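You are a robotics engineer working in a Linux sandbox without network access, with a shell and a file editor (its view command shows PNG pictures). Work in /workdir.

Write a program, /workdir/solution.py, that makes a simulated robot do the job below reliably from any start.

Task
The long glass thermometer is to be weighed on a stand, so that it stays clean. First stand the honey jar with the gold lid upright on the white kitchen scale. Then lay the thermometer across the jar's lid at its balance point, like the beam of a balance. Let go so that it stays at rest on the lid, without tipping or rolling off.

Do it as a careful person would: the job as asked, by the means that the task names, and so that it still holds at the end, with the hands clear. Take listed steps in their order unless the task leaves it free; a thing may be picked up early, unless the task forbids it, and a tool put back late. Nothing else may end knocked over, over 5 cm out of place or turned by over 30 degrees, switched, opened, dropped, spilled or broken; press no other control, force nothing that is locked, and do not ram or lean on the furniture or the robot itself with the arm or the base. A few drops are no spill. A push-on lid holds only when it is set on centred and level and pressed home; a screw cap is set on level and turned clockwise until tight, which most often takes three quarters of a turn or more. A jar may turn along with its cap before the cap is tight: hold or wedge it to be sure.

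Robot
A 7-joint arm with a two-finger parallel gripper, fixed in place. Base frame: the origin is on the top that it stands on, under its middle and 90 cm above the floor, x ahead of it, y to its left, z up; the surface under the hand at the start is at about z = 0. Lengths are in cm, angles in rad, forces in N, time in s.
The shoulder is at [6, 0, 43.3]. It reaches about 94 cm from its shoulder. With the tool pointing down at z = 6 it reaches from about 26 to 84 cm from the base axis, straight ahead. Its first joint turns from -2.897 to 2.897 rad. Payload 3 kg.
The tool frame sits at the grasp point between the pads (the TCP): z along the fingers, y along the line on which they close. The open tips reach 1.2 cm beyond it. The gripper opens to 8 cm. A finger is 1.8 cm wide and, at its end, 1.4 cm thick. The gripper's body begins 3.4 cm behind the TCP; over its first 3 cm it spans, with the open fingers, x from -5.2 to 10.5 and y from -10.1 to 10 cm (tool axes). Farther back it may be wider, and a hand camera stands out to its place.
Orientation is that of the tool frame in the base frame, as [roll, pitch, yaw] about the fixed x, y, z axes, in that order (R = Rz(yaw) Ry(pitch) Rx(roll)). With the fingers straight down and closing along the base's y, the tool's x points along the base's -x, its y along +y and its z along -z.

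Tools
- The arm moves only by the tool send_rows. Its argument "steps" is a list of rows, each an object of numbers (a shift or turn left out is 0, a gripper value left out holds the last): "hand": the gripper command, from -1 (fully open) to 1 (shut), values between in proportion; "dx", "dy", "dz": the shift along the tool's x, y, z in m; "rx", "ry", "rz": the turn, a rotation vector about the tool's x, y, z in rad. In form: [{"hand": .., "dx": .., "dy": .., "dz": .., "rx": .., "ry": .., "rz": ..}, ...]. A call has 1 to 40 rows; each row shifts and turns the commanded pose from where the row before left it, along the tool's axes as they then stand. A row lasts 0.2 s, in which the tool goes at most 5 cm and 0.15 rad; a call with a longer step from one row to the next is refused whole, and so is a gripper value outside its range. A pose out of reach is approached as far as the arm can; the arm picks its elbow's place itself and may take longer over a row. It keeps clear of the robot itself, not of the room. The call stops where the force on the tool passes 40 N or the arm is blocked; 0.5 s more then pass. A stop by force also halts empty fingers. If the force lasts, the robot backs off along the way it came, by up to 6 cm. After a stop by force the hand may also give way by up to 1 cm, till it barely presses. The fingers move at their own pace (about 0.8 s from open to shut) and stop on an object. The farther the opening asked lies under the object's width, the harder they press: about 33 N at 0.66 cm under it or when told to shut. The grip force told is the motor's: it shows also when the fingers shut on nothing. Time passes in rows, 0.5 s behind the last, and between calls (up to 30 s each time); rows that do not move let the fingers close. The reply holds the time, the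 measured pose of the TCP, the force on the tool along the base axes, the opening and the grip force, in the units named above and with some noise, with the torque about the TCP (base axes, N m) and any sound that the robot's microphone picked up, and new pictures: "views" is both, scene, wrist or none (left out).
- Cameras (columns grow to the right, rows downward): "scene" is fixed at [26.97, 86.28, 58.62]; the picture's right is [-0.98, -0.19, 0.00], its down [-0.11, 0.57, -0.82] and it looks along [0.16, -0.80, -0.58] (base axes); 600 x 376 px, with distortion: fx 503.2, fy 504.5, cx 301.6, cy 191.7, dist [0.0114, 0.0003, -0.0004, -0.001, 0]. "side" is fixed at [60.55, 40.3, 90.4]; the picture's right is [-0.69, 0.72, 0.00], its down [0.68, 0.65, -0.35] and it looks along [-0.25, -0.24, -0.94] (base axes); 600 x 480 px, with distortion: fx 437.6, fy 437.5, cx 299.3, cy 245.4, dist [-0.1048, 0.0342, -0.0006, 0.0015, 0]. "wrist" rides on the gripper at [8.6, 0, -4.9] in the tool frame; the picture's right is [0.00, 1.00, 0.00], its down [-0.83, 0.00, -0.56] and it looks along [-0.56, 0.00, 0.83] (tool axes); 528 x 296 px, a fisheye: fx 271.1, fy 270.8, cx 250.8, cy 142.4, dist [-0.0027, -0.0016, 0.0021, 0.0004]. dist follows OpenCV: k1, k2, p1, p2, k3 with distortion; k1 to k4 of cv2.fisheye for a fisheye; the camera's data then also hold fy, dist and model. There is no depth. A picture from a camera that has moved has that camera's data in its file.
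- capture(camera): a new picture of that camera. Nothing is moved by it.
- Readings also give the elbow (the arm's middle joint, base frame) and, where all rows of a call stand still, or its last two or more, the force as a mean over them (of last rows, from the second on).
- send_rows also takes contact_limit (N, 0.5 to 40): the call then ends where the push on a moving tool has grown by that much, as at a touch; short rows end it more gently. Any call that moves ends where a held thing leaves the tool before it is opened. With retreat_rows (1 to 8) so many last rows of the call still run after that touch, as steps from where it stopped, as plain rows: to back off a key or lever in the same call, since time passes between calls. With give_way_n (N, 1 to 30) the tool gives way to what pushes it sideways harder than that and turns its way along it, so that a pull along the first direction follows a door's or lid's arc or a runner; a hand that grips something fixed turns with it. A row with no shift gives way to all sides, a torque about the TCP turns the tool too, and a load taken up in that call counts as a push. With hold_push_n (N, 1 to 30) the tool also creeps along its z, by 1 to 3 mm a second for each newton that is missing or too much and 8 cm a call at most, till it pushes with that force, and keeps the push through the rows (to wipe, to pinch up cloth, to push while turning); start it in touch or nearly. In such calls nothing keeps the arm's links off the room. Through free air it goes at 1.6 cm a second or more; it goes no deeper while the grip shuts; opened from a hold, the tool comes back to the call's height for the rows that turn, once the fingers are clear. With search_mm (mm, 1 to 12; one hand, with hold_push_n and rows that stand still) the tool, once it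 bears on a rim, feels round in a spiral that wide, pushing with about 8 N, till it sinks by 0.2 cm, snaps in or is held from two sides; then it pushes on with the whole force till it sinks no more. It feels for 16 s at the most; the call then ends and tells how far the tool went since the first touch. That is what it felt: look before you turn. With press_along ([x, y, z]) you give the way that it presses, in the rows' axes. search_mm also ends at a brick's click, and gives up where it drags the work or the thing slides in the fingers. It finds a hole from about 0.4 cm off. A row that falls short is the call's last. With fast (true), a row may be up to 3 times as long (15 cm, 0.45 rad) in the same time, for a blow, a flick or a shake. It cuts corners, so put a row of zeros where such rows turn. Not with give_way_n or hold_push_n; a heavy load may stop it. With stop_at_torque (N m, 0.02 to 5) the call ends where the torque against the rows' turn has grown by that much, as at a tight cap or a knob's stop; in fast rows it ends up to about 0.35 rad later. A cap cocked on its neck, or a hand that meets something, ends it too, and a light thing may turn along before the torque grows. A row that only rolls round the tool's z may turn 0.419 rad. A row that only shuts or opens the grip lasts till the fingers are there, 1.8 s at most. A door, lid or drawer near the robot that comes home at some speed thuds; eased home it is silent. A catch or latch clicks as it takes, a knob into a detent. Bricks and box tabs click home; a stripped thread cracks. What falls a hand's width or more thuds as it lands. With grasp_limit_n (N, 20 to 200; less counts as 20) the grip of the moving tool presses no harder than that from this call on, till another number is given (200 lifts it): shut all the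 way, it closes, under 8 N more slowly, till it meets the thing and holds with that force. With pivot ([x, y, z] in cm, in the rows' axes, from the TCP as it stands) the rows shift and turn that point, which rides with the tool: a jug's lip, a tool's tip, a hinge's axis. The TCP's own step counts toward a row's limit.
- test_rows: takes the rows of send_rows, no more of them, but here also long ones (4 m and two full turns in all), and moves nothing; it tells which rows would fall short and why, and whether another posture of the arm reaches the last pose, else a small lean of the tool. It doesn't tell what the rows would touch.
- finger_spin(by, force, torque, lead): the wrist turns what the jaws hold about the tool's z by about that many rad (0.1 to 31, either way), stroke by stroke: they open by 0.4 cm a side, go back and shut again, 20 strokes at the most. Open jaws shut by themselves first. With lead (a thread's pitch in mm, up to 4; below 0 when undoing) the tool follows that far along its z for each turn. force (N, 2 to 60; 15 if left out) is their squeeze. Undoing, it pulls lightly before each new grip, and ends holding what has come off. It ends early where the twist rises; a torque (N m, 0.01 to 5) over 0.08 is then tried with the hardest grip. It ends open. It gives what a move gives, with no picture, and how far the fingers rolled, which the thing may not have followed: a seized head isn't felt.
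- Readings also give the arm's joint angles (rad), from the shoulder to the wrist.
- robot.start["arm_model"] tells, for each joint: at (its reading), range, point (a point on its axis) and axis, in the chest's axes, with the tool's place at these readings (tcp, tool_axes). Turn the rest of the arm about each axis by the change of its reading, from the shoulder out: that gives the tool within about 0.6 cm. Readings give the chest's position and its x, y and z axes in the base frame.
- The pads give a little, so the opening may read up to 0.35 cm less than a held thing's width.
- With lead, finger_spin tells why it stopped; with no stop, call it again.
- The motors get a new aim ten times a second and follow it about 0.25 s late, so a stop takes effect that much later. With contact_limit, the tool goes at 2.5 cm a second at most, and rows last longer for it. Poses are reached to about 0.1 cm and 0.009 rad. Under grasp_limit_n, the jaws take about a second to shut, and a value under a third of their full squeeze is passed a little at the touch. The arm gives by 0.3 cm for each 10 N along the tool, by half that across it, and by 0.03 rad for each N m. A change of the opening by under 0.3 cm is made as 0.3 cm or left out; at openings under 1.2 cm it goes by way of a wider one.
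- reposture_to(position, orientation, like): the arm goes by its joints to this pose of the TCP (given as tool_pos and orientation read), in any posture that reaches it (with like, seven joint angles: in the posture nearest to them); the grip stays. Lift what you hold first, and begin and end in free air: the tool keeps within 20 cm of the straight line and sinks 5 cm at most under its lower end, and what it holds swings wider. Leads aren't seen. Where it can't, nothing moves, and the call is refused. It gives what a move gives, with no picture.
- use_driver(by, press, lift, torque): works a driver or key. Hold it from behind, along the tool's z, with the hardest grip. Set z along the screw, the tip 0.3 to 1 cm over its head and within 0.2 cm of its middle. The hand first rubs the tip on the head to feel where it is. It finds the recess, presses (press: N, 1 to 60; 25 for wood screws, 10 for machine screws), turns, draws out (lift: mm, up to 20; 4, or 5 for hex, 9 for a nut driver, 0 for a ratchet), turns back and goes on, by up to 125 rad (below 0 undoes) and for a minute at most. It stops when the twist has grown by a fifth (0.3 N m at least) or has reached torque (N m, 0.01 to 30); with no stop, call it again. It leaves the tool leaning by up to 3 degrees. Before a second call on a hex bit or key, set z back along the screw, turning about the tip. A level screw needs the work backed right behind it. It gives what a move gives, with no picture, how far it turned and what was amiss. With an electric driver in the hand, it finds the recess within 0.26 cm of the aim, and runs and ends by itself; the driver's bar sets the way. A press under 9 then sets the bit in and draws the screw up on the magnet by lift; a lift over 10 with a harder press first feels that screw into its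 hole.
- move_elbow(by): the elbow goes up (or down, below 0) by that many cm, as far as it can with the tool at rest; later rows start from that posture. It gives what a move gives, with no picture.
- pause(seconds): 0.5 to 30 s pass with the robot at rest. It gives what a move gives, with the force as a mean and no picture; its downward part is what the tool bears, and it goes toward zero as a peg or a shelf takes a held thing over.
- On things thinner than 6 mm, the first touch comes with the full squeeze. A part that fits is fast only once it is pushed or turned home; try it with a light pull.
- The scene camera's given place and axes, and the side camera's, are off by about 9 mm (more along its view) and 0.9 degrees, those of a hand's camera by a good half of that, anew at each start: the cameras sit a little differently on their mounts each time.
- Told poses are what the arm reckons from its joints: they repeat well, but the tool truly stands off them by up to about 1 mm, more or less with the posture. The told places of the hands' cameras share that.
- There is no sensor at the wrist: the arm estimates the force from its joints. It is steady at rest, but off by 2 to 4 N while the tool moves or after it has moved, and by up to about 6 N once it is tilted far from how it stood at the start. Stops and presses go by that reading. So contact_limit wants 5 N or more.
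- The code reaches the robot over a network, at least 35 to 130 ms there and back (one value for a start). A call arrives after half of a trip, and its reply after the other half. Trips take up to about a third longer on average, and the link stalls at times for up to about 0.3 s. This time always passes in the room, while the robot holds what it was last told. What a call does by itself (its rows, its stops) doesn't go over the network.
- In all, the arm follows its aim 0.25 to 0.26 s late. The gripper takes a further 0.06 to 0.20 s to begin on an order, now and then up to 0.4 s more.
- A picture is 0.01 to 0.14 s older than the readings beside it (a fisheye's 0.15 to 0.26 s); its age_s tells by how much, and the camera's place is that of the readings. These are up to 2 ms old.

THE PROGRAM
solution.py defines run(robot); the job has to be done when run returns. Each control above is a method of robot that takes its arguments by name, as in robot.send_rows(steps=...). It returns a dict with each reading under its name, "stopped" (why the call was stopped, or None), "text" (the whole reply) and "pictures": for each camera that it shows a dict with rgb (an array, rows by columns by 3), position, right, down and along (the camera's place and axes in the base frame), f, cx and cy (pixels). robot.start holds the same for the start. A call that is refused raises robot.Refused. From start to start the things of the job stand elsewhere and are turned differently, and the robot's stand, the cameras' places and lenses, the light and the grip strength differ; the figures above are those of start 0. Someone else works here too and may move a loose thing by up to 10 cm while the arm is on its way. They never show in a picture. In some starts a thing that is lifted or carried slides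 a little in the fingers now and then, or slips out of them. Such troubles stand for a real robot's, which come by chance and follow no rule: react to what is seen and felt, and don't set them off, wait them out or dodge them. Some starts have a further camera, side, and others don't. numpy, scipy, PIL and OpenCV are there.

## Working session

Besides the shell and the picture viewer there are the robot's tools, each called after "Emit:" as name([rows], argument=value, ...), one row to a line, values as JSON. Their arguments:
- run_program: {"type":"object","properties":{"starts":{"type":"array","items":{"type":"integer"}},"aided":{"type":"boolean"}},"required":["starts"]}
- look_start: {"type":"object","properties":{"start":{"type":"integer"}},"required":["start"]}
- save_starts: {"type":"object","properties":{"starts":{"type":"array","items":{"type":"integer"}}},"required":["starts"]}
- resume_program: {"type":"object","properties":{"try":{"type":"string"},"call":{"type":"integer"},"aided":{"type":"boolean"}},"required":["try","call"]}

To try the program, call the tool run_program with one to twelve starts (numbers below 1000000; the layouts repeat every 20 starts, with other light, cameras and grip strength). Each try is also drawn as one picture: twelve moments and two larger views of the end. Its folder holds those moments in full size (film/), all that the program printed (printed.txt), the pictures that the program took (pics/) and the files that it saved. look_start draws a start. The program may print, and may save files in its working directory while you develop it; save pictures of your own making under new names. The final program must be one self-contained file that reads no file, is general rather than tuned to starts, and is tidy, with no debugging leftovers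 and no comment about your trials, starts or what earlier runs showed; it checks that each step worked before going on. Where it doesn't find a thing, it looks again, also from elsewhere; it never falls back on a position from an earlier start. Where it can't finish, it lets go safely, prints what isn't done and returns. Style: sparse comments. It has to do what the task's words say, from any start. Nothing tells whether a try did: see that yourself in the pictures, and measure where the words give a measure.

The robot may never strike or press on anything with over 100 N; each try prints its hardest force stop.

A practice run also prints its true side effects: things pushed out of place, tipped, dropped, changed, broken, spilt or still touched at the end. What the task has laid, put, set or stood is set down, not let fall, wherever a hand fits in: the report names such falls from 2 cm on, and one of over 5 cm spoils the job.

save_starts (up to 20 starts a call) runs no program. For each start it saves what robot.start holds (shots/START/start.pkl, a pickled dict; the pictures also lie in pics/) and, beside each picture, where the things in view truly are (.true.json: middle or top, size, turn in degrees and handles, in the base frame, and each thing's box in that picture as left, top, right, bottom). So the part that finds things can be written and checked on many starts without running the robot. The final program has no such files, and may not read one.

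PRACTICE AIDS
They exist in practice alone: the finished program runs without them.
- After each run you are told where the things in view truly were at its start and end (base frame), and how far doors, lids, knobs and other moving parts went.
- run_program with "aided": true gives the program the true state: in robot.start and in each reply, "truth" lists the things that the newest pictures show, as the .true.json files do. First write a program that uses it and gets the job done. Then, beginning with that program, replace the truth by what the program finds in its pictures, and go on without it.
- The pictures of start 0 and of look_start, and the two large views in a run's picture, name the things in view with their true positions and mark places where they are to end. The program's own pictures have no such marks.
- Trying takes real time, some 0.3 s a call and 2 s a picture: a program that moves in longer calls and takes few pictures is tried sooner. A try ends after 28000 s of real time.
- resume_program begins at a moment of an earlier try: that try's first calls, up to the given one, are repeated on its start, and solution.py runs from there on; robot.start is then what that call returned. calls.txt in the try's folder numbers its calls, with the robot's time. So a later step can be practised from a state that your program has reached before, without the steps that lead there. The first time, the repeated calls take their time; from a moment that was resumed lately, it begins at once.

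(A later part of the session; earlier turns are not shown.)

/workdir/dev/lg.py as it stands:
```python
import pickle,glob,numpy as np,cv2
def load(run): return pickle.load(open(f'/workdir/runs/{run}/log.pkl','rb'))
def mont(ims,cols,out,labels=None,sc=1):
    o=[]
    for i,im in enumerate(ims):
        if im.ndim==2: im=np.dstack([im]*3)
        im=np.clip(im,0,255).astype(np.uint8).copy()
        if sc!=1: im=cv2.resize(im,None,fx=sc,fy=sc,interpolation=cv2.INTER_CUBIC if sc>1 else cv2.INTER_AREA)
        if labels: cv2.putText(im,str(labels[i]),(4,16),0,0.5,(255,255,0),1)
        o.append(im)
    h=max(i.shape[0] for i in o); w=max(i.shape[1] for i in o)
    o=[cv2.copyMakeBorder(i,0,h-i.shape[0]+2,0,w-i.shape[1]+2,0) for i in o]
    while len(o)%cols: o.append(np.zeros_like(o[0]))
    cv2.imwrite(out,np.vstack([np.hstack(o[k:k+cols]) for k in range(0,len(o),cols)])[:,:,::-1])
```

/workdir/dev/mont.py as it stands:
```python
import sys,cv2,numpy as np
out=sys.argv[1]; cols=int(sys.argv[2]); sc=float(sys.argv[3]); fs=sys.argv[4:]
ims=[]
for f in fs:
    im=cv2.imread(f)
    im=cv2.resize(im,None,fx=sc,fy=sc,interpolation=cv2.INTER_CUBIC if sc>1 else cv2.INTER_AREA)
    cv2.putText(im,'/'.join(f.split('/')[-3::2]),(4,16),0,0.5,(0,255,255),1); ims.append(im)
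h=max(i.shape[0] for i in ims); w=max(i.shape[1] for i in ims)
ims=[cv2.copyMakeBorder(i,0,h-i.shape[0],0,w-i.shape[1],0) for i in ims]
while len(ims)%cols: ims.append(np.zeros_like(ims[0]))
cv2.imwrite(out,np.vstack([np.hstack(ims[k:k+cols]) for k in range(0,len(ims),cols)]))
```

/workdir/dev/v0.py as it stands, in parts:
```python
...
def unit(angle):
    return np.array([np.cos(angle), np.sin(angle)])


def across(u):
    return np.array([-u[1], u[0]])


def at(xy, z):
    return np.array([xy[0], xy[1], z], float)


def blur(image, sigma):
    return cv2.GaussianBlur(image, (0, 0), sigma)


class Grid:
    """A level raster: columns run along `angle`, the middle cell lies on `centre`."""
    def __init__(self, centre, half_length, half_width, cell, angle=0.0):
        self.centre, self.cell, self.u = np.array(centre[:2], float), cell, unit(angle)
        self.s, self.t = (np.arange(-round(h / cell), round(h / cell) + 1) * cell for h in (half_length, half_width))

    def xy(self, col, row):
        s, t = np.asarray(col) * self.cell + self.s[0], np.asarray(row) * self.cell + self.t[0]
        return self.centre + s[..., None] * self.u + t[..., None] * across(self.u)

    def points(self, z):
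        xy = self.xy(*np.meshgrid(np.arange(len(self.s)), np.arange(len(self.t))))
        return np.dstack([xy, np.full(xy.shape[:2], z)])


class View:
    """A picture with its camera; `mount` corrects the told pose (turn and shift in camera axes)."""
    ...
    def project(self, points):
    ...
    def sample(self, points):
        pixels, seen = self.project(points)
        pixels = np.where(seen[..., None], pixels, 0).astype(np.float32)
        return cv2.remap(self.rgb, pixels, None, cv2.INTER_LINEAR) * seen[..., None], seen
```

```bash
cd /workdir && python -c "
import pickle,json,glob,numpy as np
for s in range(20):
    d=pickle.load(open(f'shots/{s}/start.pkl','rb'))
    T={}
    for f in glob.glob(f'shots/{s}/pics/*.true.json'):
        for t in json.load(open(f))['things']: T[t['name']]=t
    g=lambda k:(T[k].get('centre',T[k].get('top'))[:2] if k in T else None)
    print(s,d['tool_pos'],np.round(d['orientation'],2),list(d['pictures']),'jar',g('lid'),'rod',g('lab thermometer'),T['lab thermometer']['yaw'],'pan',g('kitchen scale pan'),T['kitchen scale']['yaw'],'kettle',g('kettle'))
"
```

```text
0 [48.69, 24.84, 26.19] [-3.14  0.    3.14] ['scene', 'wrist', 'side'] jar [56.0, 43.6] rod [56.8, 23.6] -145.0 pan [33.1, 23.5] -135.0 kettle [75.1, 8.2]
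1 [47.04, 5.87, 29.66] [ 3.14 -0.   -3.14] ['scene', 'wrist', 'side'] jar [51.7, 38.3] rod [54.3, 15.8] 23.0 pan [33.1, 23.5] -135.0 kettle [75.1, 8.2]
2 [26.03, 42.29, 28.68] [3.14 0.   3.14] ['scene', 'wrist', 'side'] jar [53.7, 37.8] rod [58.5, 23.1] 69.0 pan [33.1, 23.5] -135.0 kettle None
3 [48.8, 27.46, 30.35] [-3.14  0.    3.14] ['scene', 'wrist', 'side'] jar [61.9, 45.2] rod [57.6, 19.3] -116.0 pan [33.1, 23.5] -135.0 kettle [75.1, 8.2]
4 [28.87, 34.51, 32.15] [-3.14  0.   -3.14] ['scene', 'wrist', 'side'] jar [56.0, 50.9] rod [55.1, 22.6] -135.0 pan [33.1, 23.5] -135.0 kettle None
5 [9.44, 41.39, 24.33] [3.14 0.   3.14] ['scene', 'wrist', 'side'] jar [57.2, 43.1] rod [56.4, 25.3] 29.0 pan [33.1, 23.5] -135.0 kettle None
6 [26.51, 38.09, 29.49] [-3.14  0.   -3.14] ['scene', 'wrist', 'side'] jar [54.4, 38.3] rod [52.6, 27.3] 143.0 pan [33.1, 23.5] -135.0 kettle NoneTraceback (most recent call last):
  File "<string>", line 9, in <module>
    print(s,d['tool_pos'],np.round(d['orientation'],2),list(d['pictures']),'jar',g('lid'),'rod',g('lab thermometer'),T['lab thermometer']['yaw'],'pan',g('kitchen scale pan'),T['kitchen scale']['yaw'],'kettle',g('kettle'))
                                                                                                                                                                              ~^^^^^^^^^^^^^^^^^
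KeyError: 'kitchen scale'
```

```bash
cd /workdir && python -c "
import pickle,json,glob,numpy as np
for s in range(20):
    d=pickle.load(open(f'shots/{s}/start.pkl','rb'))
    T={}
    for f in glob.glob(f'shots/{s}/pics/*.true.json'):
        for t in json.load(open(f))['things']: T[t['name']]=t
    g=lambda k:(T[k].get('centre',T[k].get('top'))[:2] if k in T else None)
    print(s,d['tool_pos'],len(d['pictures']),'jar',g('lid'),'rod',g('lab thermometer'),T['lab thermometer']['yaw'],'pan',g('kitchen scale pan'),'kettle',g('kettle'), d['pictures']['scene']['position'].round(0), d['pictures']['scene']['along'].round(2), d['pictures']['scene'].get('model'),d['pictures']['wrist'].get('model'),d['pictures']['wrist']['f'])
"; python dev/mont.py dev/a.png 3 0.9 shots/{1,2,3,7,10,11,14,15,16,18,19,13}/pics/*scene.png
```

```text
0 [48.69, 24.84, 26.19] 3 jar [56.0, 43.6] rod [56.8, 23.6] -145.0 pan [33.1, 23.5] kettle [75.1, 8.2] [27. 86. 59.] [ 0.16 -0.8  -0.58] radial fisheye 271.1
1 [47.04, 5.87, 29.66] 3 jar [51.7, 38.3] rod [54.3, 15.8] 23.0 pan [33.1, 23.5] kettle [75.1, 8.2] [10. 54. 78.] [ 0.36 -0.48 -0.8 ] radial fisheye 271.1
2 [26.03, 42.29, 28.68] 3 jar [53.7, 37.8] rod [58.5, 23.1] 69.0 pan [33.1, 23.5] kettle None [ 35. -31.  73.] [ 0.11  0.71 -0.69] radial fisheye 271.1
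3 [48.8, 27.46, 30.35] 3 jar [61.9, 45.2] rod [57.6, 19.3] -116.0 pan [33.1, 23.5] kettle [75.1, 8.2] [  4. 108.  84.] [ 0.32 -0.73 -0.61] radial fisheye 271.1
4 [28.87, 34.51, 32.15] 3 jar [56.0, 50.9] rod [55.1, 22.6] -135.0 pan [33.1, 23.5] kettle None [80. 52. 81.] [-0.52 -0.27 -0.81] radial fisheye 271.1
5 [9.44, 41.39, 24.33] 3 jar [57.2, 43.1] rod [56.4, 25.3] 29.0 pan [33.1, 23.5] kettle None [98. 48. 60.] [-0.74 -0.24 -0.62] radial fisheye 271.1
6 [26.51, 38.09, 29.49] 3 jar [54.4, 38.3] rod [52.6, 27.3] 143.0 pan [33.1, 23.5] kettle None [-18.  91.  80.] [ 0.49 -0.64 -0.59] radial fisheye 271.1
7 [48.34, -4.93, 32.63] 3 jar [65.3, 47.7] rod [56.6, 22.4] 37.0 pan [36.6, 27.0] kettle [78.6, 11.7] [  8.  78. 112.] [ 0.34 -0.49 -0.8 ] radial fisheye 271.1
8 [10.23, 47.73, 27.18] 3 jar [48.6, 41.4] rod [61.1, 21.2] -133.0 pan [33.1, 23.5] kettle None [-7. 83. 73.] [ 0.57 -0.57 -0.6 ] radial fisheye 271.1
9 [51.01, -13.01, 28.61] 3 jar [54.9, 40.2] rod [60.0, 18.7] -130.0 pan [33.1, 23.5] kettle [75.1, 8.2] [53. 82. 63.] [-0.15 -0.75 -0.64] radial fisheye 271.1
10 [32.42, 31.84, 34.09] 3 jar [55.3, 45.3] rod [58.7, 19.0] -152.0 pan [33.1, 23.5] kettle None [90. 51. 74.] [-0.6  -0.32 -0.73] radial fisheye 271.1
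11 [48.45, -2.67, 27.64] 3 jar [57.9, 51.1] rod [59.1, 23.5] -128.0 pan [33.1, 23.5] kettle [75.1, 8.2] [66. 80. 73.] [-0.26 -0.61 -0.75] radial fisheye 271.1
12 [11.72, 53.91, 30.45] 3 jar [52.5, 47.2] rod [63.1, 19.9] -133.0 pan [36.6, 27.0] kettle None [ 18. 107.  59.] [ 0.25 -0.85 -0.46] radial fisheye 271.1
13 [41.97, 24.36, 33.86] 3 jar [55.6, 47.1] rod [55.7, 17.8] -116.0 pan [33.1, 23.5] kettle None [-14.  56.  60.] [ 0.7  -0.43 -0.56] radial fisheye 271.1
14 [46.55, 1.86, 28.71] 3 jar [54.2, 39.9] rod [56.4, 16.8] 56.0 pan [33.1, 23.5] kettle [75.1, 8.2] [ 8. 55. 77.] [ 0.4  -0.47 -0.78] radial fisheye 271.1
15 [11.56, 54.51, 32.41] 3 jar [50.1, 45.0] rod [57.8, 20.4] -135.0 pan [33.1, 23.5] kettle None [ 40. -34.  72.] [-0.    0.75 -0.66] radial fisheye 271.1
16 [48.71, 11.63, 29.77] 3 jar [59.5, 44.8] rod [57.6, 19.6] 51.0 pan [36.6, 27.0] kettle [78.6, 11.7] [81. 53. 81.] [-0.45 -0.36 -0.82] radial fisheye 271.1
17 [24.56, 41.83, 23.67] 3 jar [50.9, 42.7] rod [56.7, 20.6] -104.0 pan [33.1, 23.5] kettle None [89. 61. 58.] [-0.65 -0.46 -0.6 ] radial fisheye 271.1
18 [55.96, -2.19, 24.89] 3 jar [57.3, 43.5] rod [58.3, 25.0] -127.0 pan [33.1, 23.5] kettle [75.1, 8.2] [ 8. 47. 83.] [ 0.44 -0.35 -0.83] radial fisheye 271.1
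19 [44.04, 10.27, 34.05] 3 jar [61.1, 44.1] rod [61.4, 19.1] -128.0 pan [33.1, 23.5] kettle [75.1, 8.2] [-11.  37.  74.] [ 0.67 -0.2  -0.71] radial fisheye 271.1
```

View /workdir/dev/a.png

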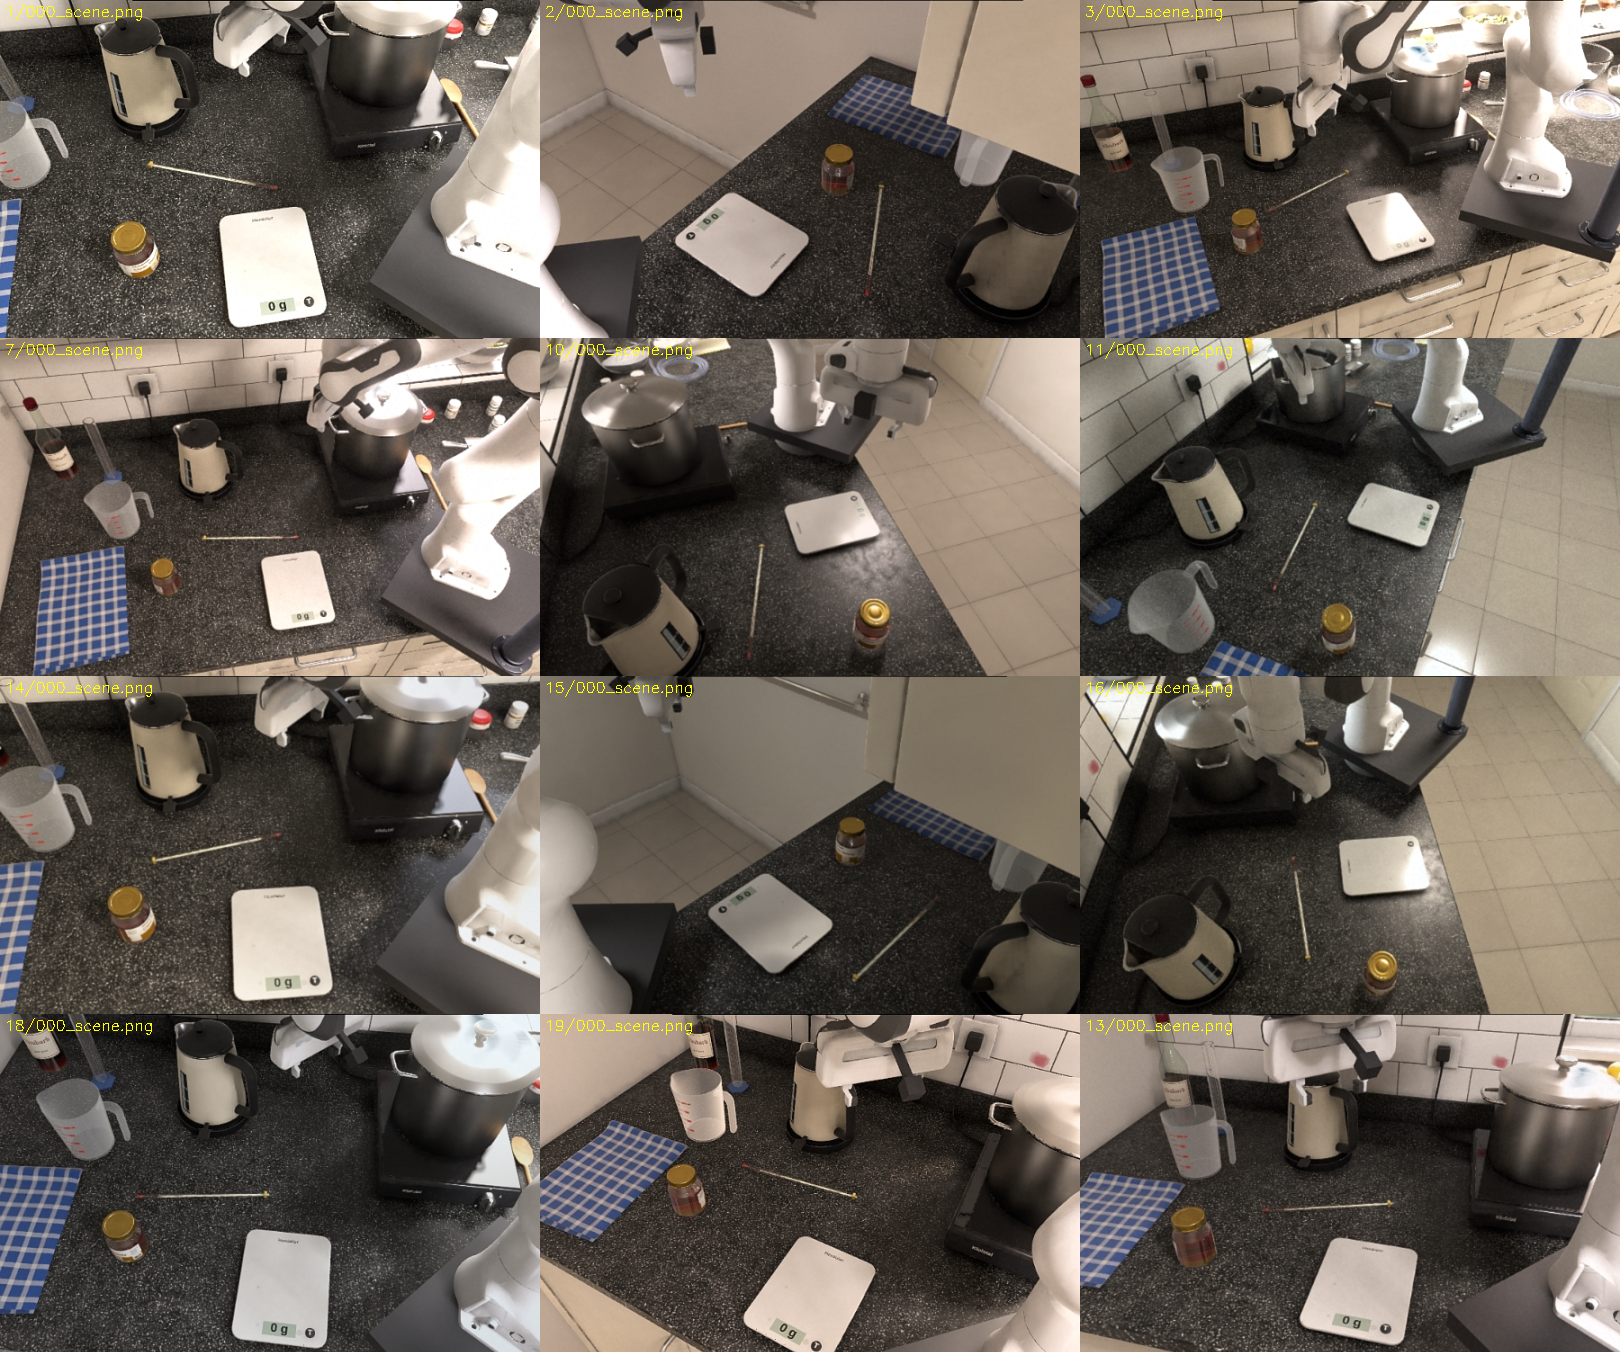

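```bash
cd /workdir/dev && cat > data.py <<'EOF'
import pickle,glob,json,numpy as np
def shots():
    out=[]
    for d in sorted(glob.glob('/workdir/shots/*'),key=lambda p:int(p.split('/')[-1])):
        s=pickle.load(open(d+'/start.pkl','rb')); T={}
        for f in glob.glob(d+'/pics/*.true.json'):
            for t in json.load(open(f))['things']: T[t['name']]=t
        for c,p in s['pictures'].items(): out.append(dict(run='s'+d.split('/')[-1],tag='start',cam=c,pic=p,T=T,mount=None))
    return out
def logs():
    M=pickle.load(open('/workdir/dev/mounts.pkl','rb')); out=[]
    for f in sorted(glob.glob('/workdir/runs/00[79]*/log.pkl')):
        run=f.split('/')[-2]
        for e in pickle.load(open(f,'rb')):
            e['run']=run; e['mount']=M[run] if e['cam']=='wrist' else None; out.append(e)
    return out
def C(e,k):
    t=e['T'].get(k)
    return None if t is None else np.array(t.get('centre',t.get('top')))
EOF
cat > t2.py <<'EOF'
from v0 import *
from lg import mont
from data import *
def balance(v):
    rgb=v.rgb.reshape(-1,3); lum=rgb.sum(1)
    return rgb
ims=[];lab=[]
E=[e for e in logs() if e['tag'] in('jar23','jar13','placed','overlid','up30') and e['cam']=='wrist' and e['run'].startswith('009')]
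for e in E:
    v=View(e['pic'],e['mount']); c=C(e,'lid')
    top=c[2]+0.7
    rgb,seen=v.sample(Grid(c,8,8,0.08).points(top))
    R,G,B=np.moveaxis(rgb,-1,0)
    gold=(np.minimum(R,G)-B)/(np.maximum(R,G)+20)
    im=rgb.copy(); cv2.circle(im,(100,100),int(3/0.08),(0,255,0),1)
    ims+= [np.hstack([im,np.dstack([gold*500]*3)])]; lab.append(e['run'][4:]+e['tag'])
mont(ims[:30],5,'a.png',lab,0.85)
EOF
python t2.py
```

```text
(no output)
```

View /workdir/dev/a.png

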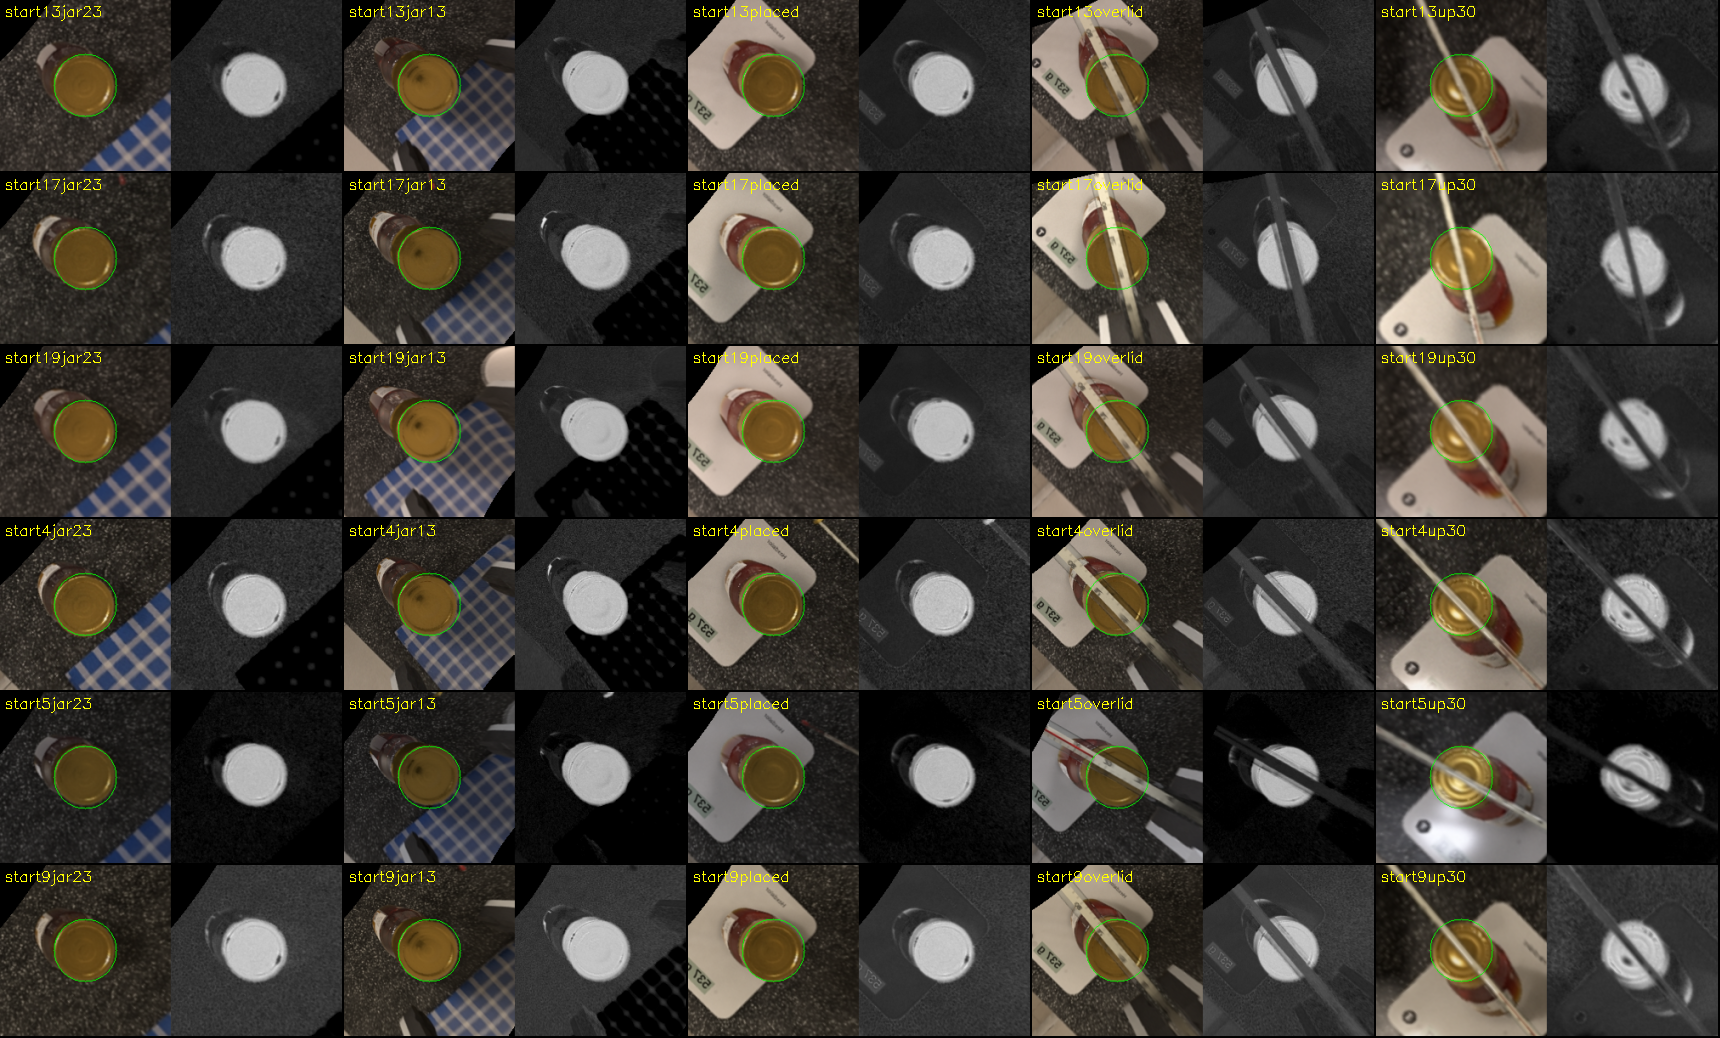

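```bash
cd /workdir/dev && cat > t3.py <<'EOF'
from v0 import *
from lg import mont
from data import *
ims=[];lab=[]
TH='lab thermometer'
E=[e for e in logs() if e['tag'] in('rod18','rod8','rod1') and e['cam']=='wrist' and e['run'].startswith('009')]
for e in E[:24]:
    v=View(e['pic'],e['mount']); c=C(e,TH)
    g=Grid(c,17,0.9,0.025,np.radians(e['T'][TH]['yaw']))
    rgb,seen=v.sample(g.points(0.55))
    im=rgb*1.3
    for s in range(-15,16,5): cv2.line(im,(int((s+17)/0.025),0),(int((s+17)/0.025),8),(0,255,0),1)
    ims.append(im); lab.append(e['run'][4:]+e['tag'])
mont(ims,1,'a.png',lab,1)
EOF
python t3.py
```

```text
(no output)
```

View /workdir/dev/a.png

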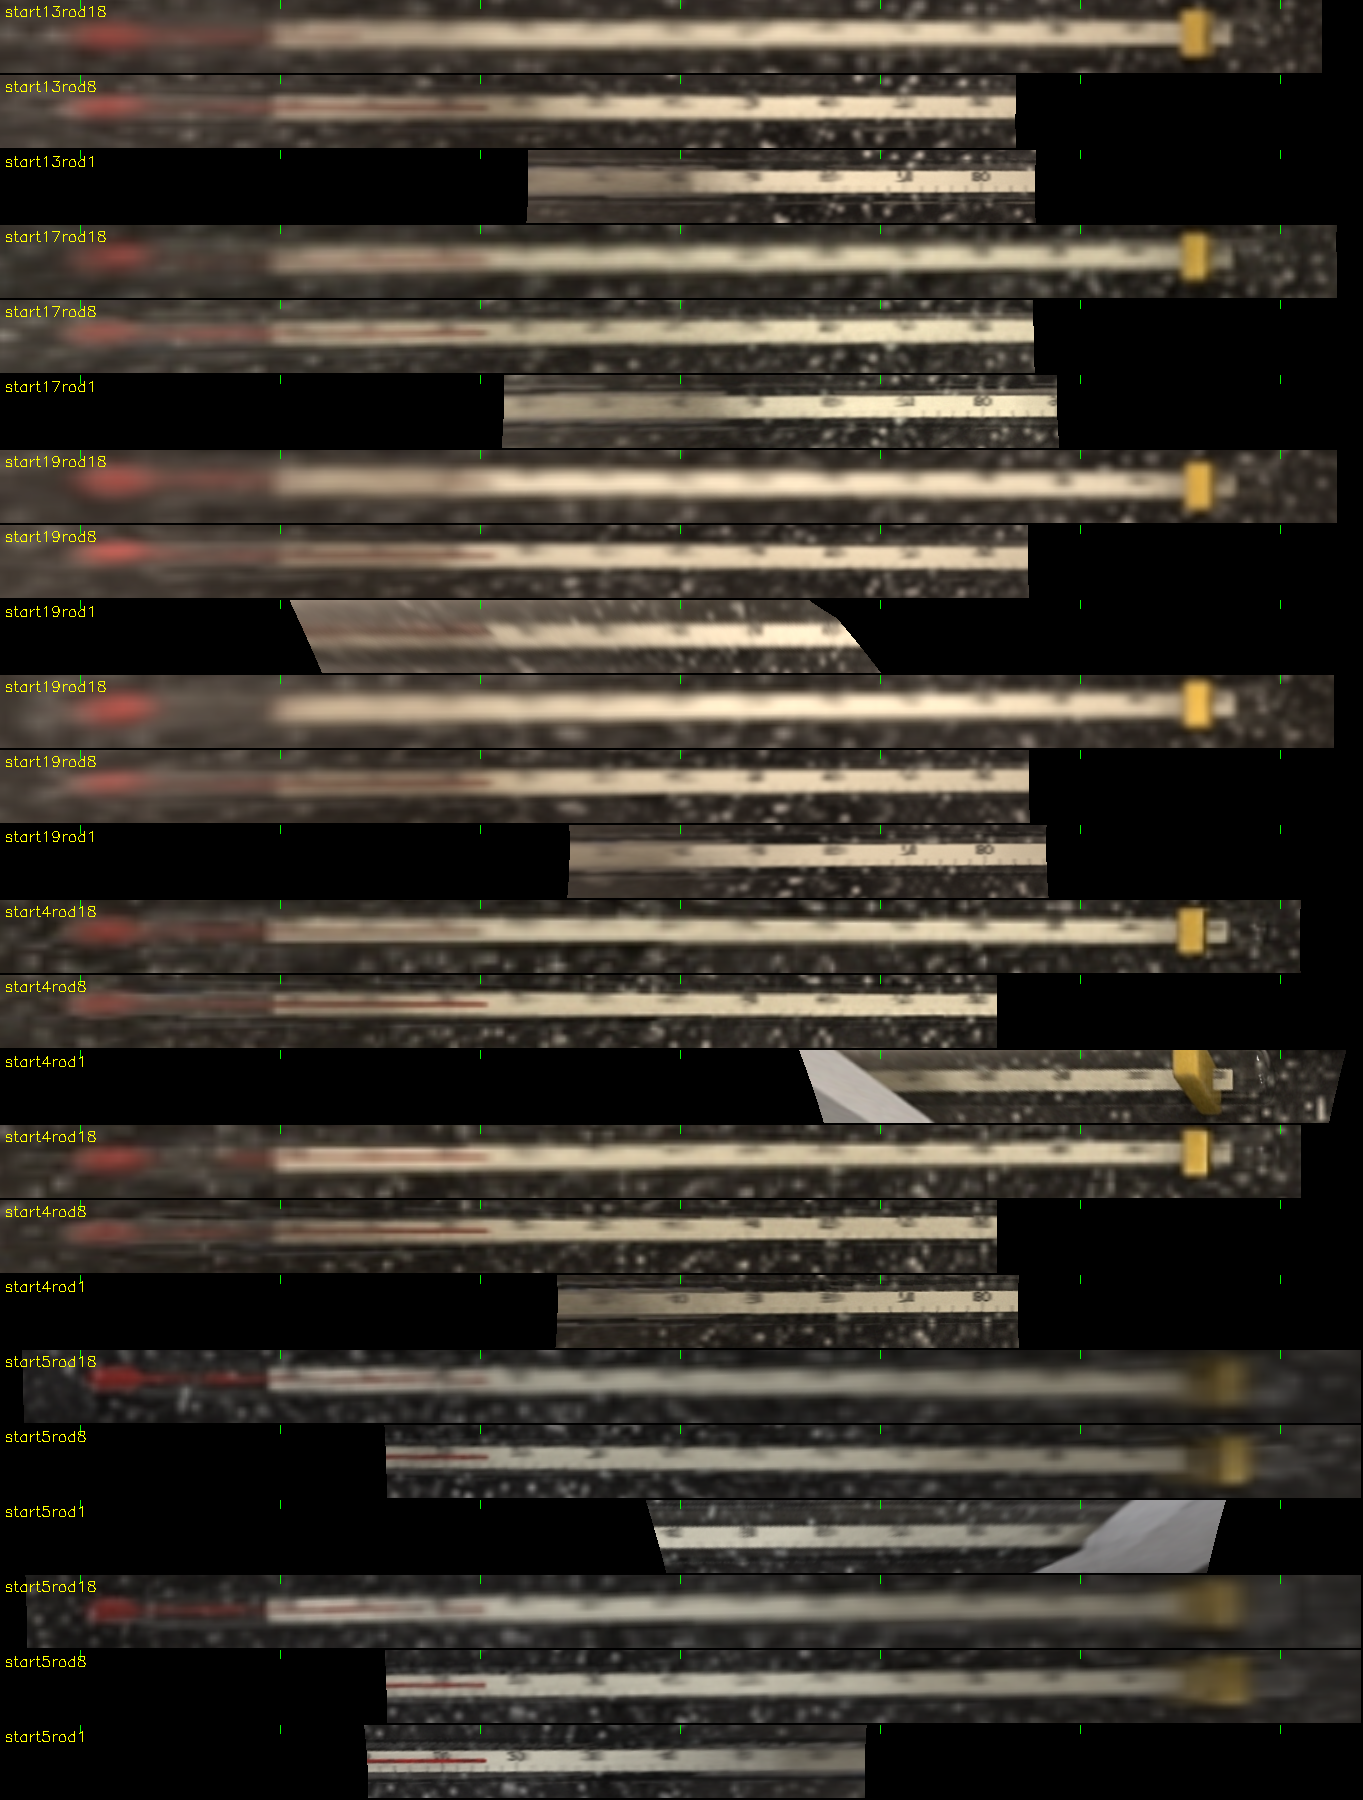

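```bash
cd /workdir/dev && cat > v1.py <<'EOF'
from v0 import *
from collections import namedtuple

SCALE_HALF, SCALE_TOP, PAN_SHIFT = (11.0, 8.5), 1.8, 1.8
JAR_RADIUS, JAR_HEIGHT, LID_RADIUS, LID_HEIGHT = 3.5, 10.0, 3.0, 1.4
ROD_RADIUS, ROD_BULB, ROD_STRIP, ROD_COLLAR, ROD_BALANCE = 0.55, -14.25, -10.2, 12.9, 0.7

Find = namedtuple('Find', 'score xy angle z')


def brightness(rgb):
    return np.log(rgb.mean(-1) + 12)


def goldness(rgb):
    r, g, b = np.moveaxis(rgb, -1, 0)
    return np.maximum(np.minimum(r, g) - b, 0) / (np.maximum(r, g) + 20)


def redness(rgb):
    r, g, b = np.moveaxis(rgb, -1, 0)
    return np.maximum(r - g - abs(g - b), 0) / (r + 20)


def box_mean(image, cell, s=0.0, t=0.0, length=0.0, width=0.0):
    """For each cell, the mean over a box whose middle lies s along and t across from it."""
    size = tuple(2 * int(d / cell / 2) + 1 for d in (length, width))
    shift = np.array([[1, 0, -s / cell], [0, 1, -t / cell]])
    return cv2.warpAffine(cv2.blur(image, size), shift, image.shape[::-1])


def best_match(view, grid, z, turns, match, reach=np.inf):
    """Slides and turns a pattern over the top-down picture of the level z."""
    rgb, seen = view.sample(grid.points(z))
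    maps = np.dstack([brightness(rgb), goldness(rgb), redness(rgb), seen]).astype(np.float32)
    middle = (np.array(seen.shape[::-1]) - 1) / 2
    far = np.hypot(*np.meshgrid(grid.s, grid.t)) > reach
    best = Find(-np.inf, grid.centre, grid.angle, z)
    for turn in turns:
        warp = cv2.getRotationMatrix2D(tuple(middle), np.degrees(turn), 1)
        turned = cv2.split(cv2.warpAffine(maps, warp, seen.shape[::-1]))
        score = match(*turned, lambda image, **box: box_mean(image, grid.cell, **box))
        score[far] = -np.inf
        _, top, _, cell = cv2.minMaxLoc(score)
        if top > best.score:
            best = Find(top, grid.xy(*cv2.invertAffineTransform(warp) @ [*cell, 1]), grid.angle + turn, z)
    return best


def scale_pattern(light, gold, red, seen, box):
    (a, b), sides = SCALE_HALF, []
    for axis, half, span in (('s', a, dict(width=2 * b - 3)), ('t', b, dict(length=2 * a - 3))):
        thick = {'length' if axis == 's' else 'width': 0.6}
        step = box(light, **{axis: -0.35}, **thick) - box(light, **{axis: 0.35}, **thick)
        step *= box(seen, length=2, width=2) > 0.99
        sides += [box(np.tanh(sign * step / 0.8), **{axis: sign * half}, **span) for sign in (1, -1)]
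    return np.mean(sides, 0)


def rod_pattern(light, gold, red, seen, box):
    inside = box(seen, length=1, width=2.6) > 0.99

    def ridge(image, length, width):
        image = box(image, length=length, width=width)
        flank = box(image, width=0.6)
        return (image - np.maximum(box(flank, t=1.0), box(flank, t=-1.0))) * inside

    line = np.tanh(ridge(light, 0, 0.5) / 0.8)
    strip = box(line, s=(ROD_STRIP + ROD_COLLAR) / 2, length=ROD_COLLAR - ROD_STRIP)
    start = box(line, s=ROD_STRIP + 0.5, length=1) - box(line, s=ROD_STRIP - 0.5, length=1)
    collar = box(np.tanh(ridge(gold, 0.7, 0.7) / 0.3), s=ROD_COLLAR)
    bulb = box(np.tanh(ridge(red, 1.2, 0.4) / 0.25), s=ROD_BULB)
    return 0.4 * strip + 0.1 * start + 0.25 * collar + 0.25 * bulb


def find_scale(view, near, reach):
    rough = best_match(view, Grid(near, reach + 15, reach + 15, 0.35), SCALE_TOP, np.radians(np.arange(0, 180, 3)), scale_pattern, reach)
    return best_match(view, Grid(rough.xy, 14, 12, 0.1, rough.angle), SCALE_TOP, np.radians(np.arange(-2, 2.1, 0.5)), scale_pattern, 1)


def find_rod(view, near, reach, z=ROD_RADIUS):
    rough = best_match(view, Grid(near, reach + 17, reach + 17, 0.22), z, np.radians(np.arange(0, 360, 2)), rod_pattern, reach)
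    return best_match(view, Grid(rough.xy, 18, 3, 0.05, rough.angle), z, np.radians(np.arange(-1.6, 1.7, 0.2)), rod_pattern, 1)


def find_lid(view, near, reach, z):
    grid = Grid(near, reach + 6, reach + 6, 0.2)
    rgb, seen = view.sample(grid.points(z))
    radius = np.hypot(*np.mgrid[-25:26, -25:26]) * grid.cell
    disc, ring = radius < LID_RADIUS, (radius > LID_RADIUS + 0.5) & (radius < LID_RADIUS + 2)
    score = cv2.filter2D(goldness(rgb), -1, disc / disc.sum() - ring / ring.sum())
    score[np.hypot(*np.meshgrid(grid.s, grid.t)) > reach] = -1
    _, top, _, cell = cv2.minMaxLoc(score)
    return top, fit_lid(view, at(grid.xy(*cell), z))


def fit_lid(view, top):
    """Fits the lid's outline: the top rim on the far side, the bottom rim on the near side."""
    spokes = np.array([at(unit(a), 0) for a in np.linspace(0, 2 * np.pi, 90, endpoint=False)])
    radii = np.arange(LID_RADIUS - 1.2, LID_RADIUS + 1.2, 0.04)
    guess = top
    for _ in range(3):
        drop = np.outer(spokes @ (view.place - top) > LID_RADIUS, [0, 0, LID_HEIGHT])
        points = (top - drop)[:, None] + spokes[:, None] * radii[:, None]
        rgb, seen = view.sample(points)
        gold = cv2.blur(goldness(rgb), (7, 1))
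        fall = (gold[:, :-10] - gold[:, 10:]) * (cv2.erode(seen.astype(np.uint8), np.ones((1, 19)))[:, 5:-5] > 0)
        good = fall.max(1) > 0.1
        if good.sum() < 15:
            return Find(0.0, top[:2], 0.0, top[2])
        rays = points[np.arange(len(spokes)), fall.argmax(1) + 5][good] - view.place

        def miss(c):
            hits = view.place + rays * ((c[2] - drop[good, 2] - view.place[2]) / rays[:, 2])[:, None]
            return np.linalg.norm(hits[:, :2] - c[:2], axis=1) - LID_RADIUS

        top = least_squares(lambda c: np.r_[miss(c), 0.05 * (c[2] - guess[2])], top, loss='soft_l1', f_scale=0.05).x
    return Find(np.sum(abs(miss(top)) < 0.15) / len(spokes), top[:2], 0.0, top[2])
EOF
sed -i 's/self.centre, self.cell, self.u = np.array(centre\[:2\], float), cell, unit(angle)/self.centre, self.cell, self.angle, self.u = np.array(centre[:2], float), cell, angle, unit(angle)/' v0.py
cat > t4.py <<'EOF'
from v1 import *
from data import *
import time
TH='lab thermometer'
np.set_printoptions(precision=2,suppress=True)
tt=np.zeros(3);n=0
for e in shots():
    if e['cam']=='wrist': continue
    v=View(e['pic']); aim=v.place[:2]-v.axes[:2,2]*v.place[2]/v.axes[2,2]
    t=[time.time()]
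    s=find_scale(v,aim,50); t.append(time.time())
    top,l=find_lid(v,aim,50,10); t.append(time.time())
    r=find_rod(v,aim,40); t.append(time.time()); tt+=np.diff(t); n+=1
    pan=C(e,'kitchen scale pan')[:2]+[-1.27,1.27]
    d=lambda a,b:round(float(np.linalg.norm(a-b[:2])),1)
    print(e['run'],e['cam'],'aim',aim.round(0),'scale %.2f'%s.score,d(s.xy,pan),round(np.degrees(s.angle)),'| lid %.2f %.2f'%(top,l.score),d(l.xy,C(e,'lid')),round(l.z,1),'| rod %.2f'%r.score,d(r.xy,C(e,TH)),round((np.degrees(r.angle)-e['T'][TH]['yaw']+180)%360-180))
print(tt/n)
EOF
python t4.py
```

```text
s0 scene aim [43.  5.] scale 0.91 0.9 134 | lid 0.30 0.74 2.5 8.4 | rod 0.64 1.0 -1
s0 side aim [36. 17.] scale 0.40 0.6 135 | lid 0.31 0.86 0.4 9.7 | rod 0.53 0.5 -1
s1 scene aim [45.  8.] scale 0.92 0.9 136 | lid 0.31 0.87 1.8 7.9 | rod 0.68 1.4 1
s1 side aim [36. 13.] scale 0.81 1.8 136 | lid 0.28 0.71 1.9 11.0 | rod 0.61 2.1 0
s2 scene aim [47. 44.] scale 0.91 2.0 135 | lid 0.27 0.80 2.5 9.7 | rod 0.75 2.1 0
s2 side aim [37. 18.] scale 0.90 1.4 135 | lid 0.27 0.84 1.6 7.7 | rod 0.73 1.1 0
s3 scene aim [48.  7.] scale 0.76 2.2 134 | lid 0.26 0.72 2.3 7.9 | rod 0.56 2.2 -1
s3 side aim [38. 24.] scale 0.71 0.4 135 | lid 0.25 0.69 0.3 9.7 | rod 0.69 0.4 -1
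s4 scene aim [28. 25.] scale 0.75 0.5 136 | lid 0.31 0.91 1.7 6.8 | rod 0.67 0.6 0
s4 side aim [33. 35.] scale 0.83 0.6 135 | lid 0.29 0.89 1.2 7.9 | rod 0.76 0.6 0
s5 scene aim [26. 25.] scale 0.84 1.0 135 | lid 0.29 0.84 1.0 9.6 | rod 0.67 0.8 1
s5 side aim [43. 18.] scale 0.92 0.7 135 | lid 0.32 0.96 1.2 9.2 | rod 0.71 0.9 0
s6 scene aim [48.  5.] scale 0.76 0.4 136 | lid 0.27 0.62 3.7 7.4 | rod 0.63 0.5 0
s6 side aim [28. 26.] scale 0.90 0.2 135 | lid 0.33 0.82 0.6 7.3 | rod 0.74 0.3 0
s7 scene aim [56. 10.] scale 0.88 0.4 134 | lid 0.27 0.78 2.4 6.5 | rod 0.52 0.9 -2
s7 side aim [47. 28.] scale 0.91 0.8 135 | lid 0.28 0.83 0.7 10.2 | rod 0.67 0.7 -1
s8 scene aim [63. 13.] scale 0.46 72.3 140 | lid 0.27 0.72 2.1 8.4 | rod 0.49 1.3 1
s8 side aim [36. 20.] scale 0.84 0.9 135 | lid 0.27 0.82 0.6 7.7 | rod 0.69 0.8 0
s9 scene aim [39.  8.] scale 0.64 2.6 136 | lid 0.32 0.93 2.3 9.6 | rod 0.64 2.7 0
s9 side aim [41. 24.] scale 0.91 0.2 135 | lid 0.26 0.86 0.6 9.2 | rod 0.66 0.2 0
s10 scene aim [30. 18.] scale 0.75 0.3 135 | lid 0.28 0.69 3.9 2.5 | rod 0.68 0.4 0
s10 side aim [35. 26.] scale 0.82 1.0 135 | lid 0.31 0.82 1.9 7.6 | rod 0.74 1.1 0
s11 scene aim [41. 20.] scale 0.84 2.0 134 | lid 0.31 0.79 0.9 8.6 | rod 0.67 1.6 -1
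s11 side aim [43. 27.] scale 0.91 0.9 134 | lid 0.30 0.83 1.1 10.0 | rod 0.61 0.7 0
s12 scene aim [50. -3.] scale 0.82 3.2 135 | lid 0.12 0.63 2.4 6.8 | rod 0.51 3.6 0
s12 side aim [41. 26.] scale 0.88 1.3 135 | lid 0.28 0.82 1.3 7.5 | rod 0.67 1.7 0
s13 scene aim [61.  9.] scale 0.92 0.3 135 | lid 0.28 0.67 1.3 9.4 | rod 0.55 0.3 -1
s13 side aim [37. 24.] scale 0.89 1.9 135 | lid 0.31 0.81 1.6 11.0 | rod 0.50 2.0 0
s14 scene aim [48.  8.] scale 0.91 0.6 135 | lid 0.29 0.94 1.8 8.5 | rod 0.60 0.8 0
s14 side aim [31. 22.] scale 0.81 1.1 135 | lid 0.26 0.74 0.8 9.3 | rod 0.68 1.0 0
s15 scene aim [39. 48.] scale 0.86 1.4 136 | lid 0.26 0.64 1.4 10.6 | rod 0.64 0.9 0
s15 side aim [55. 29.] scale 0.74 1.1 135 | lid 0.33 0.93 1.7 9.3 | rod 0.70 1.3 -1
s16 scene aim [37. 18.] scale 0.70 1.5 134 | lid 0.28 0.72 1.0 9.2 | rod 0.67 1.6 0
s16 side aim [48. 22.] scale 0.90 0.3 135 | lid 0.26 0.80 1.1 12.8 | rod 0.42 0.2 0
s17 scene aim [26. 16.] scale 0.87 2.1 135 | lid 0.34 0.97 2.1 6.5 | rod 0.69 1.6 -1
s17 side aim [34. 23.] scale 0.84 0.6 136 | lid 0.27 0.76 0.8 7.9 | rod 0.71 0.5 0
s18 scene aim [53. 12.] scale 0.88 0.9 136 | lid 0.32 0.93 1.9 8.9 | rod 0.66 1.1 0
s18 side aim [52. 30.] scale 0.92 1.3 135 | lid 0.30 0.90 1.9 9.7 | rod 0.68 1.5 0
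s19 scene aim [59. 17.] scale 0.79 0.4 135 | lid 0.28 0.83 1.4 8.6 | rod 0.60 0.4 0
s19 side aim [39. 22.] scale 0.87 0.4 135 | lid 0.29 0.81 0.7 9.7 | rod 0.68 0.6 0
[0.46 0.06 3.71]
```

```bash
cd /workdir/dev && cat > t5.py <<'EOF'
from v1 import *
from data import *
import time,collections
TH='lab thermometer'
np.set_printoptions(precision=2,suppress=True,linewidth=200)
out=collections.defaultdict(list)
rng=np.random.default_rng(0)
for e in logs():
    if e['cam']!='wrist': continue
    v=View(e['pic'],e['mount']); tag=e['tag']
    if e['run'] in('007_start4','007_start5') and tag not in('survey','jar23','jar13','jar9'): continue
    j=lambda c:c[:2]+rng.uniform(-5,5,2)
    if tag in('survey','jar23','jar13','jar9','jargrip','jarheld','jarheld2','overscale','placed','overlid','touch','up18','up30') and C(e,'lid') is not None:
        c=C(e,'lid')+[0,0,0.7]
        if v.project(c)[1]:
            top,l=find_lid(v,j(c),12,10 if tag[:3] in('sur','jar') and 'held' not in tag else c[2]+0.5)
            u=unit(np.arctan2(v.axes[1,2],v.axes[0,2]))
            out['lid',tag].append([top,l.score,(l.xy-c[:2])@u,(l.xy-c[:2])@across(u),l.z-c[2]])
    if tag in('survey','overscale','placed','overlid','up30') and C(e,'kitchen scale') is not None:
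        c=C(e,'kitchen scale')
        if v.project(c)[1]:
            s=find_scale(v,j(c),12); out['scale',tag].append([s.score,*(s.xy-c[:2]),np.degrees(s.angle)%180])
    if tag in('survey','placed','rod26','rod18','rod8','up18','up30') and C(e,TH) is not None:
        c=C(e,TH)
        if v.project(c)[1]:
            s=find_rod(v,j(c),12,0.55 if c[2]<5 else 12.35); u=unit(np.radians(e['T'][TH]['yaw']))
            out['rod',tag].append([s.score,(s.xy-c[:2])@u,(s.xy-c[:2])@across(u),(np.degrees(s.angle)-e['T'][TH]['yaw']+180)%360-180])
for k in sorted(out):
    a=np.array(out[k]); print(k,len(a),'min',a.min(0),'med',np.median(a,0),'max',a.max(0))
pickle.dump(dict(out),open('t5.pkl','wb'))
EOF
time python t5.py
```

```text
('lid', 'jar13') 21 min [ 0.27  1.    0.21 -0.2  -0.69] med [ 0.31  1.    0.38  0.11 -0.49] max [ 0.33  1.    0.87  0.23 -0.36]
('lid', 'jar23') 21 min [ 0.26  0.87  0.23 -0.25 -1.13] med [ 0.31  0.99  0.32  0.06 -0.81] max [ 0.33  1.    0.82  0.22 -0.65]
('lid', 'jar9') 18 min [ 0.23  0.59  0.35 -0.2  -0.57] med [ 0.27  0.67  0.41  0.1  -0.42] max [ 0.32  1.    0.91  0.26 -0.29]
('lid', 'jargrip') 4 min [ 0.23  0.6   0.33 -0.07 -0.34] med [ 0.24  0.64  0.38  0.09 -0.32] max [ 0.27  0.74  0.41  0.11 -0.31]
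('lid', 'jarheld') 8 min [ 0.18  0.6   0.32 -0.16 -0.32] med [ 0.22  0.71  0.4   0.08 -0.3 ] max [ 0.29  1.    0.47  0.13 -0.28]
('lid', 'jarheld2') 4 min [ 0.18  0.6   0.36 -0.13 -0.28] med [ 0.2   0.64  0.4   0.08 -0.25] max [ 0.23  0.74  0.47  0.09 -0.23]
('lid', 'overlid') 10 min [ 0.19  0.63  0.23 -0.13 -0.59] med [ 0.2   0.8   0.44  0.05 -0.56] max [ 0.23  0.83  0.46  0.14 -0.51]
('lid', 'overscale') 7 min [ 0.17  0.59  0.29 -0.12 -0.33] med [ 0.21  0.68  0.38  0.09 -0.3 ] max [ 0.27  0.99  0.47  0.18 -0.22]
('lid', 'placed') 10 min [ 0.25  0.72  0.34 -0.11 -1.13] med [ 0.27  0.85  0.41  0.05 -0.82] max [ 0.32  0.96  0.53  0.14 -0.74]
('lid', 'survey') 30 min [  0.15   0.   -37.15  -1.7   -2.34] med [ 0.3   0.8   0.8   0.18 -0.8 ] max [ 0.33  0.99  3.4  22.11 27.29]
('lid', 'touch') 10 min [ 0.11  0.53  0.25 -0.09 -0.81] med [ 0.12  0.59  0.4   0.07 -0.42] max [ 0.21  0.61  0.5   0.14 -0.37]
('lid', 'up18') 10 min [ 0.21  0.72  0.28 -0.11 -0.74] med [ 0.23  0.85  0.44  0.03 -0.61] max [ 0.27  0.87  0.47  0.09 -0.59]
('lid', 'up30') 10 min [ 0.22  0.62  0.39 -0.17 -1.18] med [ 0.24  0.71  0.64 -0.02 -0.99] max [ 0.28  0.82  0.81  0.12 -0.74]
('rod', 'placed') 10 min [ 0.41 -0.1  -0.16 -0.6 ] med [ 0.53  0.03 -0.03 -0.1 ] max [0.68 0.26 0.23 0.8 ]
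('rod', 'rod18') 14 min [ 0.72 -0.1  -0.17 -0.4 ] med [ 0.75  0.04 -0.08 -0.2 ] max [0.81 0.19 0.2  0.4 ]
('rod', 'rod26') 14 min [ 0.69 -0.07 -0.16 -0.6 ] med [ 0.75  0.05 -0.07 -0.2 ] max [0.8  0.28 0.22 0.4 ]
('rod', 'rod8') 14 min [ 0.42 -0.15 -0.16 -0.6 ] med [ 0.46 -0.   -0.09 -0.1 ] max [0.49 0.95 0.16 0.6 ]
('rod', 'survey') 25 min [ 0.31 -0.13 -0.19 -0.8 ] med [ 0.67  0.06 -0.06  0.  ] max [0.75 0.52 0.34 1.  ]
('rod', 'up18') 10 min [  0.34  -8.92  -7.41 -27.4 ] med [ 0.4   0.08 -0.06  0.  ] max [  0.48   8.92   7.37 156.8 ]
('rod', 'up30') 10 min [ 0.58 -0.01 -0.18 -0.4 ] med [ 0.62  0.24 -0.   -0.1 ] max [0.7  0.9  0.16 0.  ]
('scale', 'overlid') 10 min [  0.39  -0.13  -0.26 134.5 ] med [  0.53   0.03   0.01 135.  ] max [  0.58   0.13   0.15 135.5 ]
('scale', 'overscale') 10 min [  0.5   -0.1   -0.23 135.  ] med [  0.52   0.05   0.07 135.25] max [  0.54   0.15   0.25 136.5 ]
('scale', 'placed') 10 min [  0.54  -0.09  -0.16 135.  ] med [  0.56   0.03   0.02 135.  ] max [  0.63   0.15   0.21 135.  ]
('scale', 'survey') 29 min [  0.47  -0.14  -0.2  135.  ] med [  0.61   0.04   0.   135.  ] max [  0.85   0.18   0.16 135.5 ]
('scale', 'up30') 10 min [  0.69  -0.06  -0.28 135.  ] med [  0.75   0.03  -0.04 135.  ] max [  0.82   0.12   0.1  135.  ]
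real	2m38.994s
user	2m37.665s
sys	0m1.037s
```

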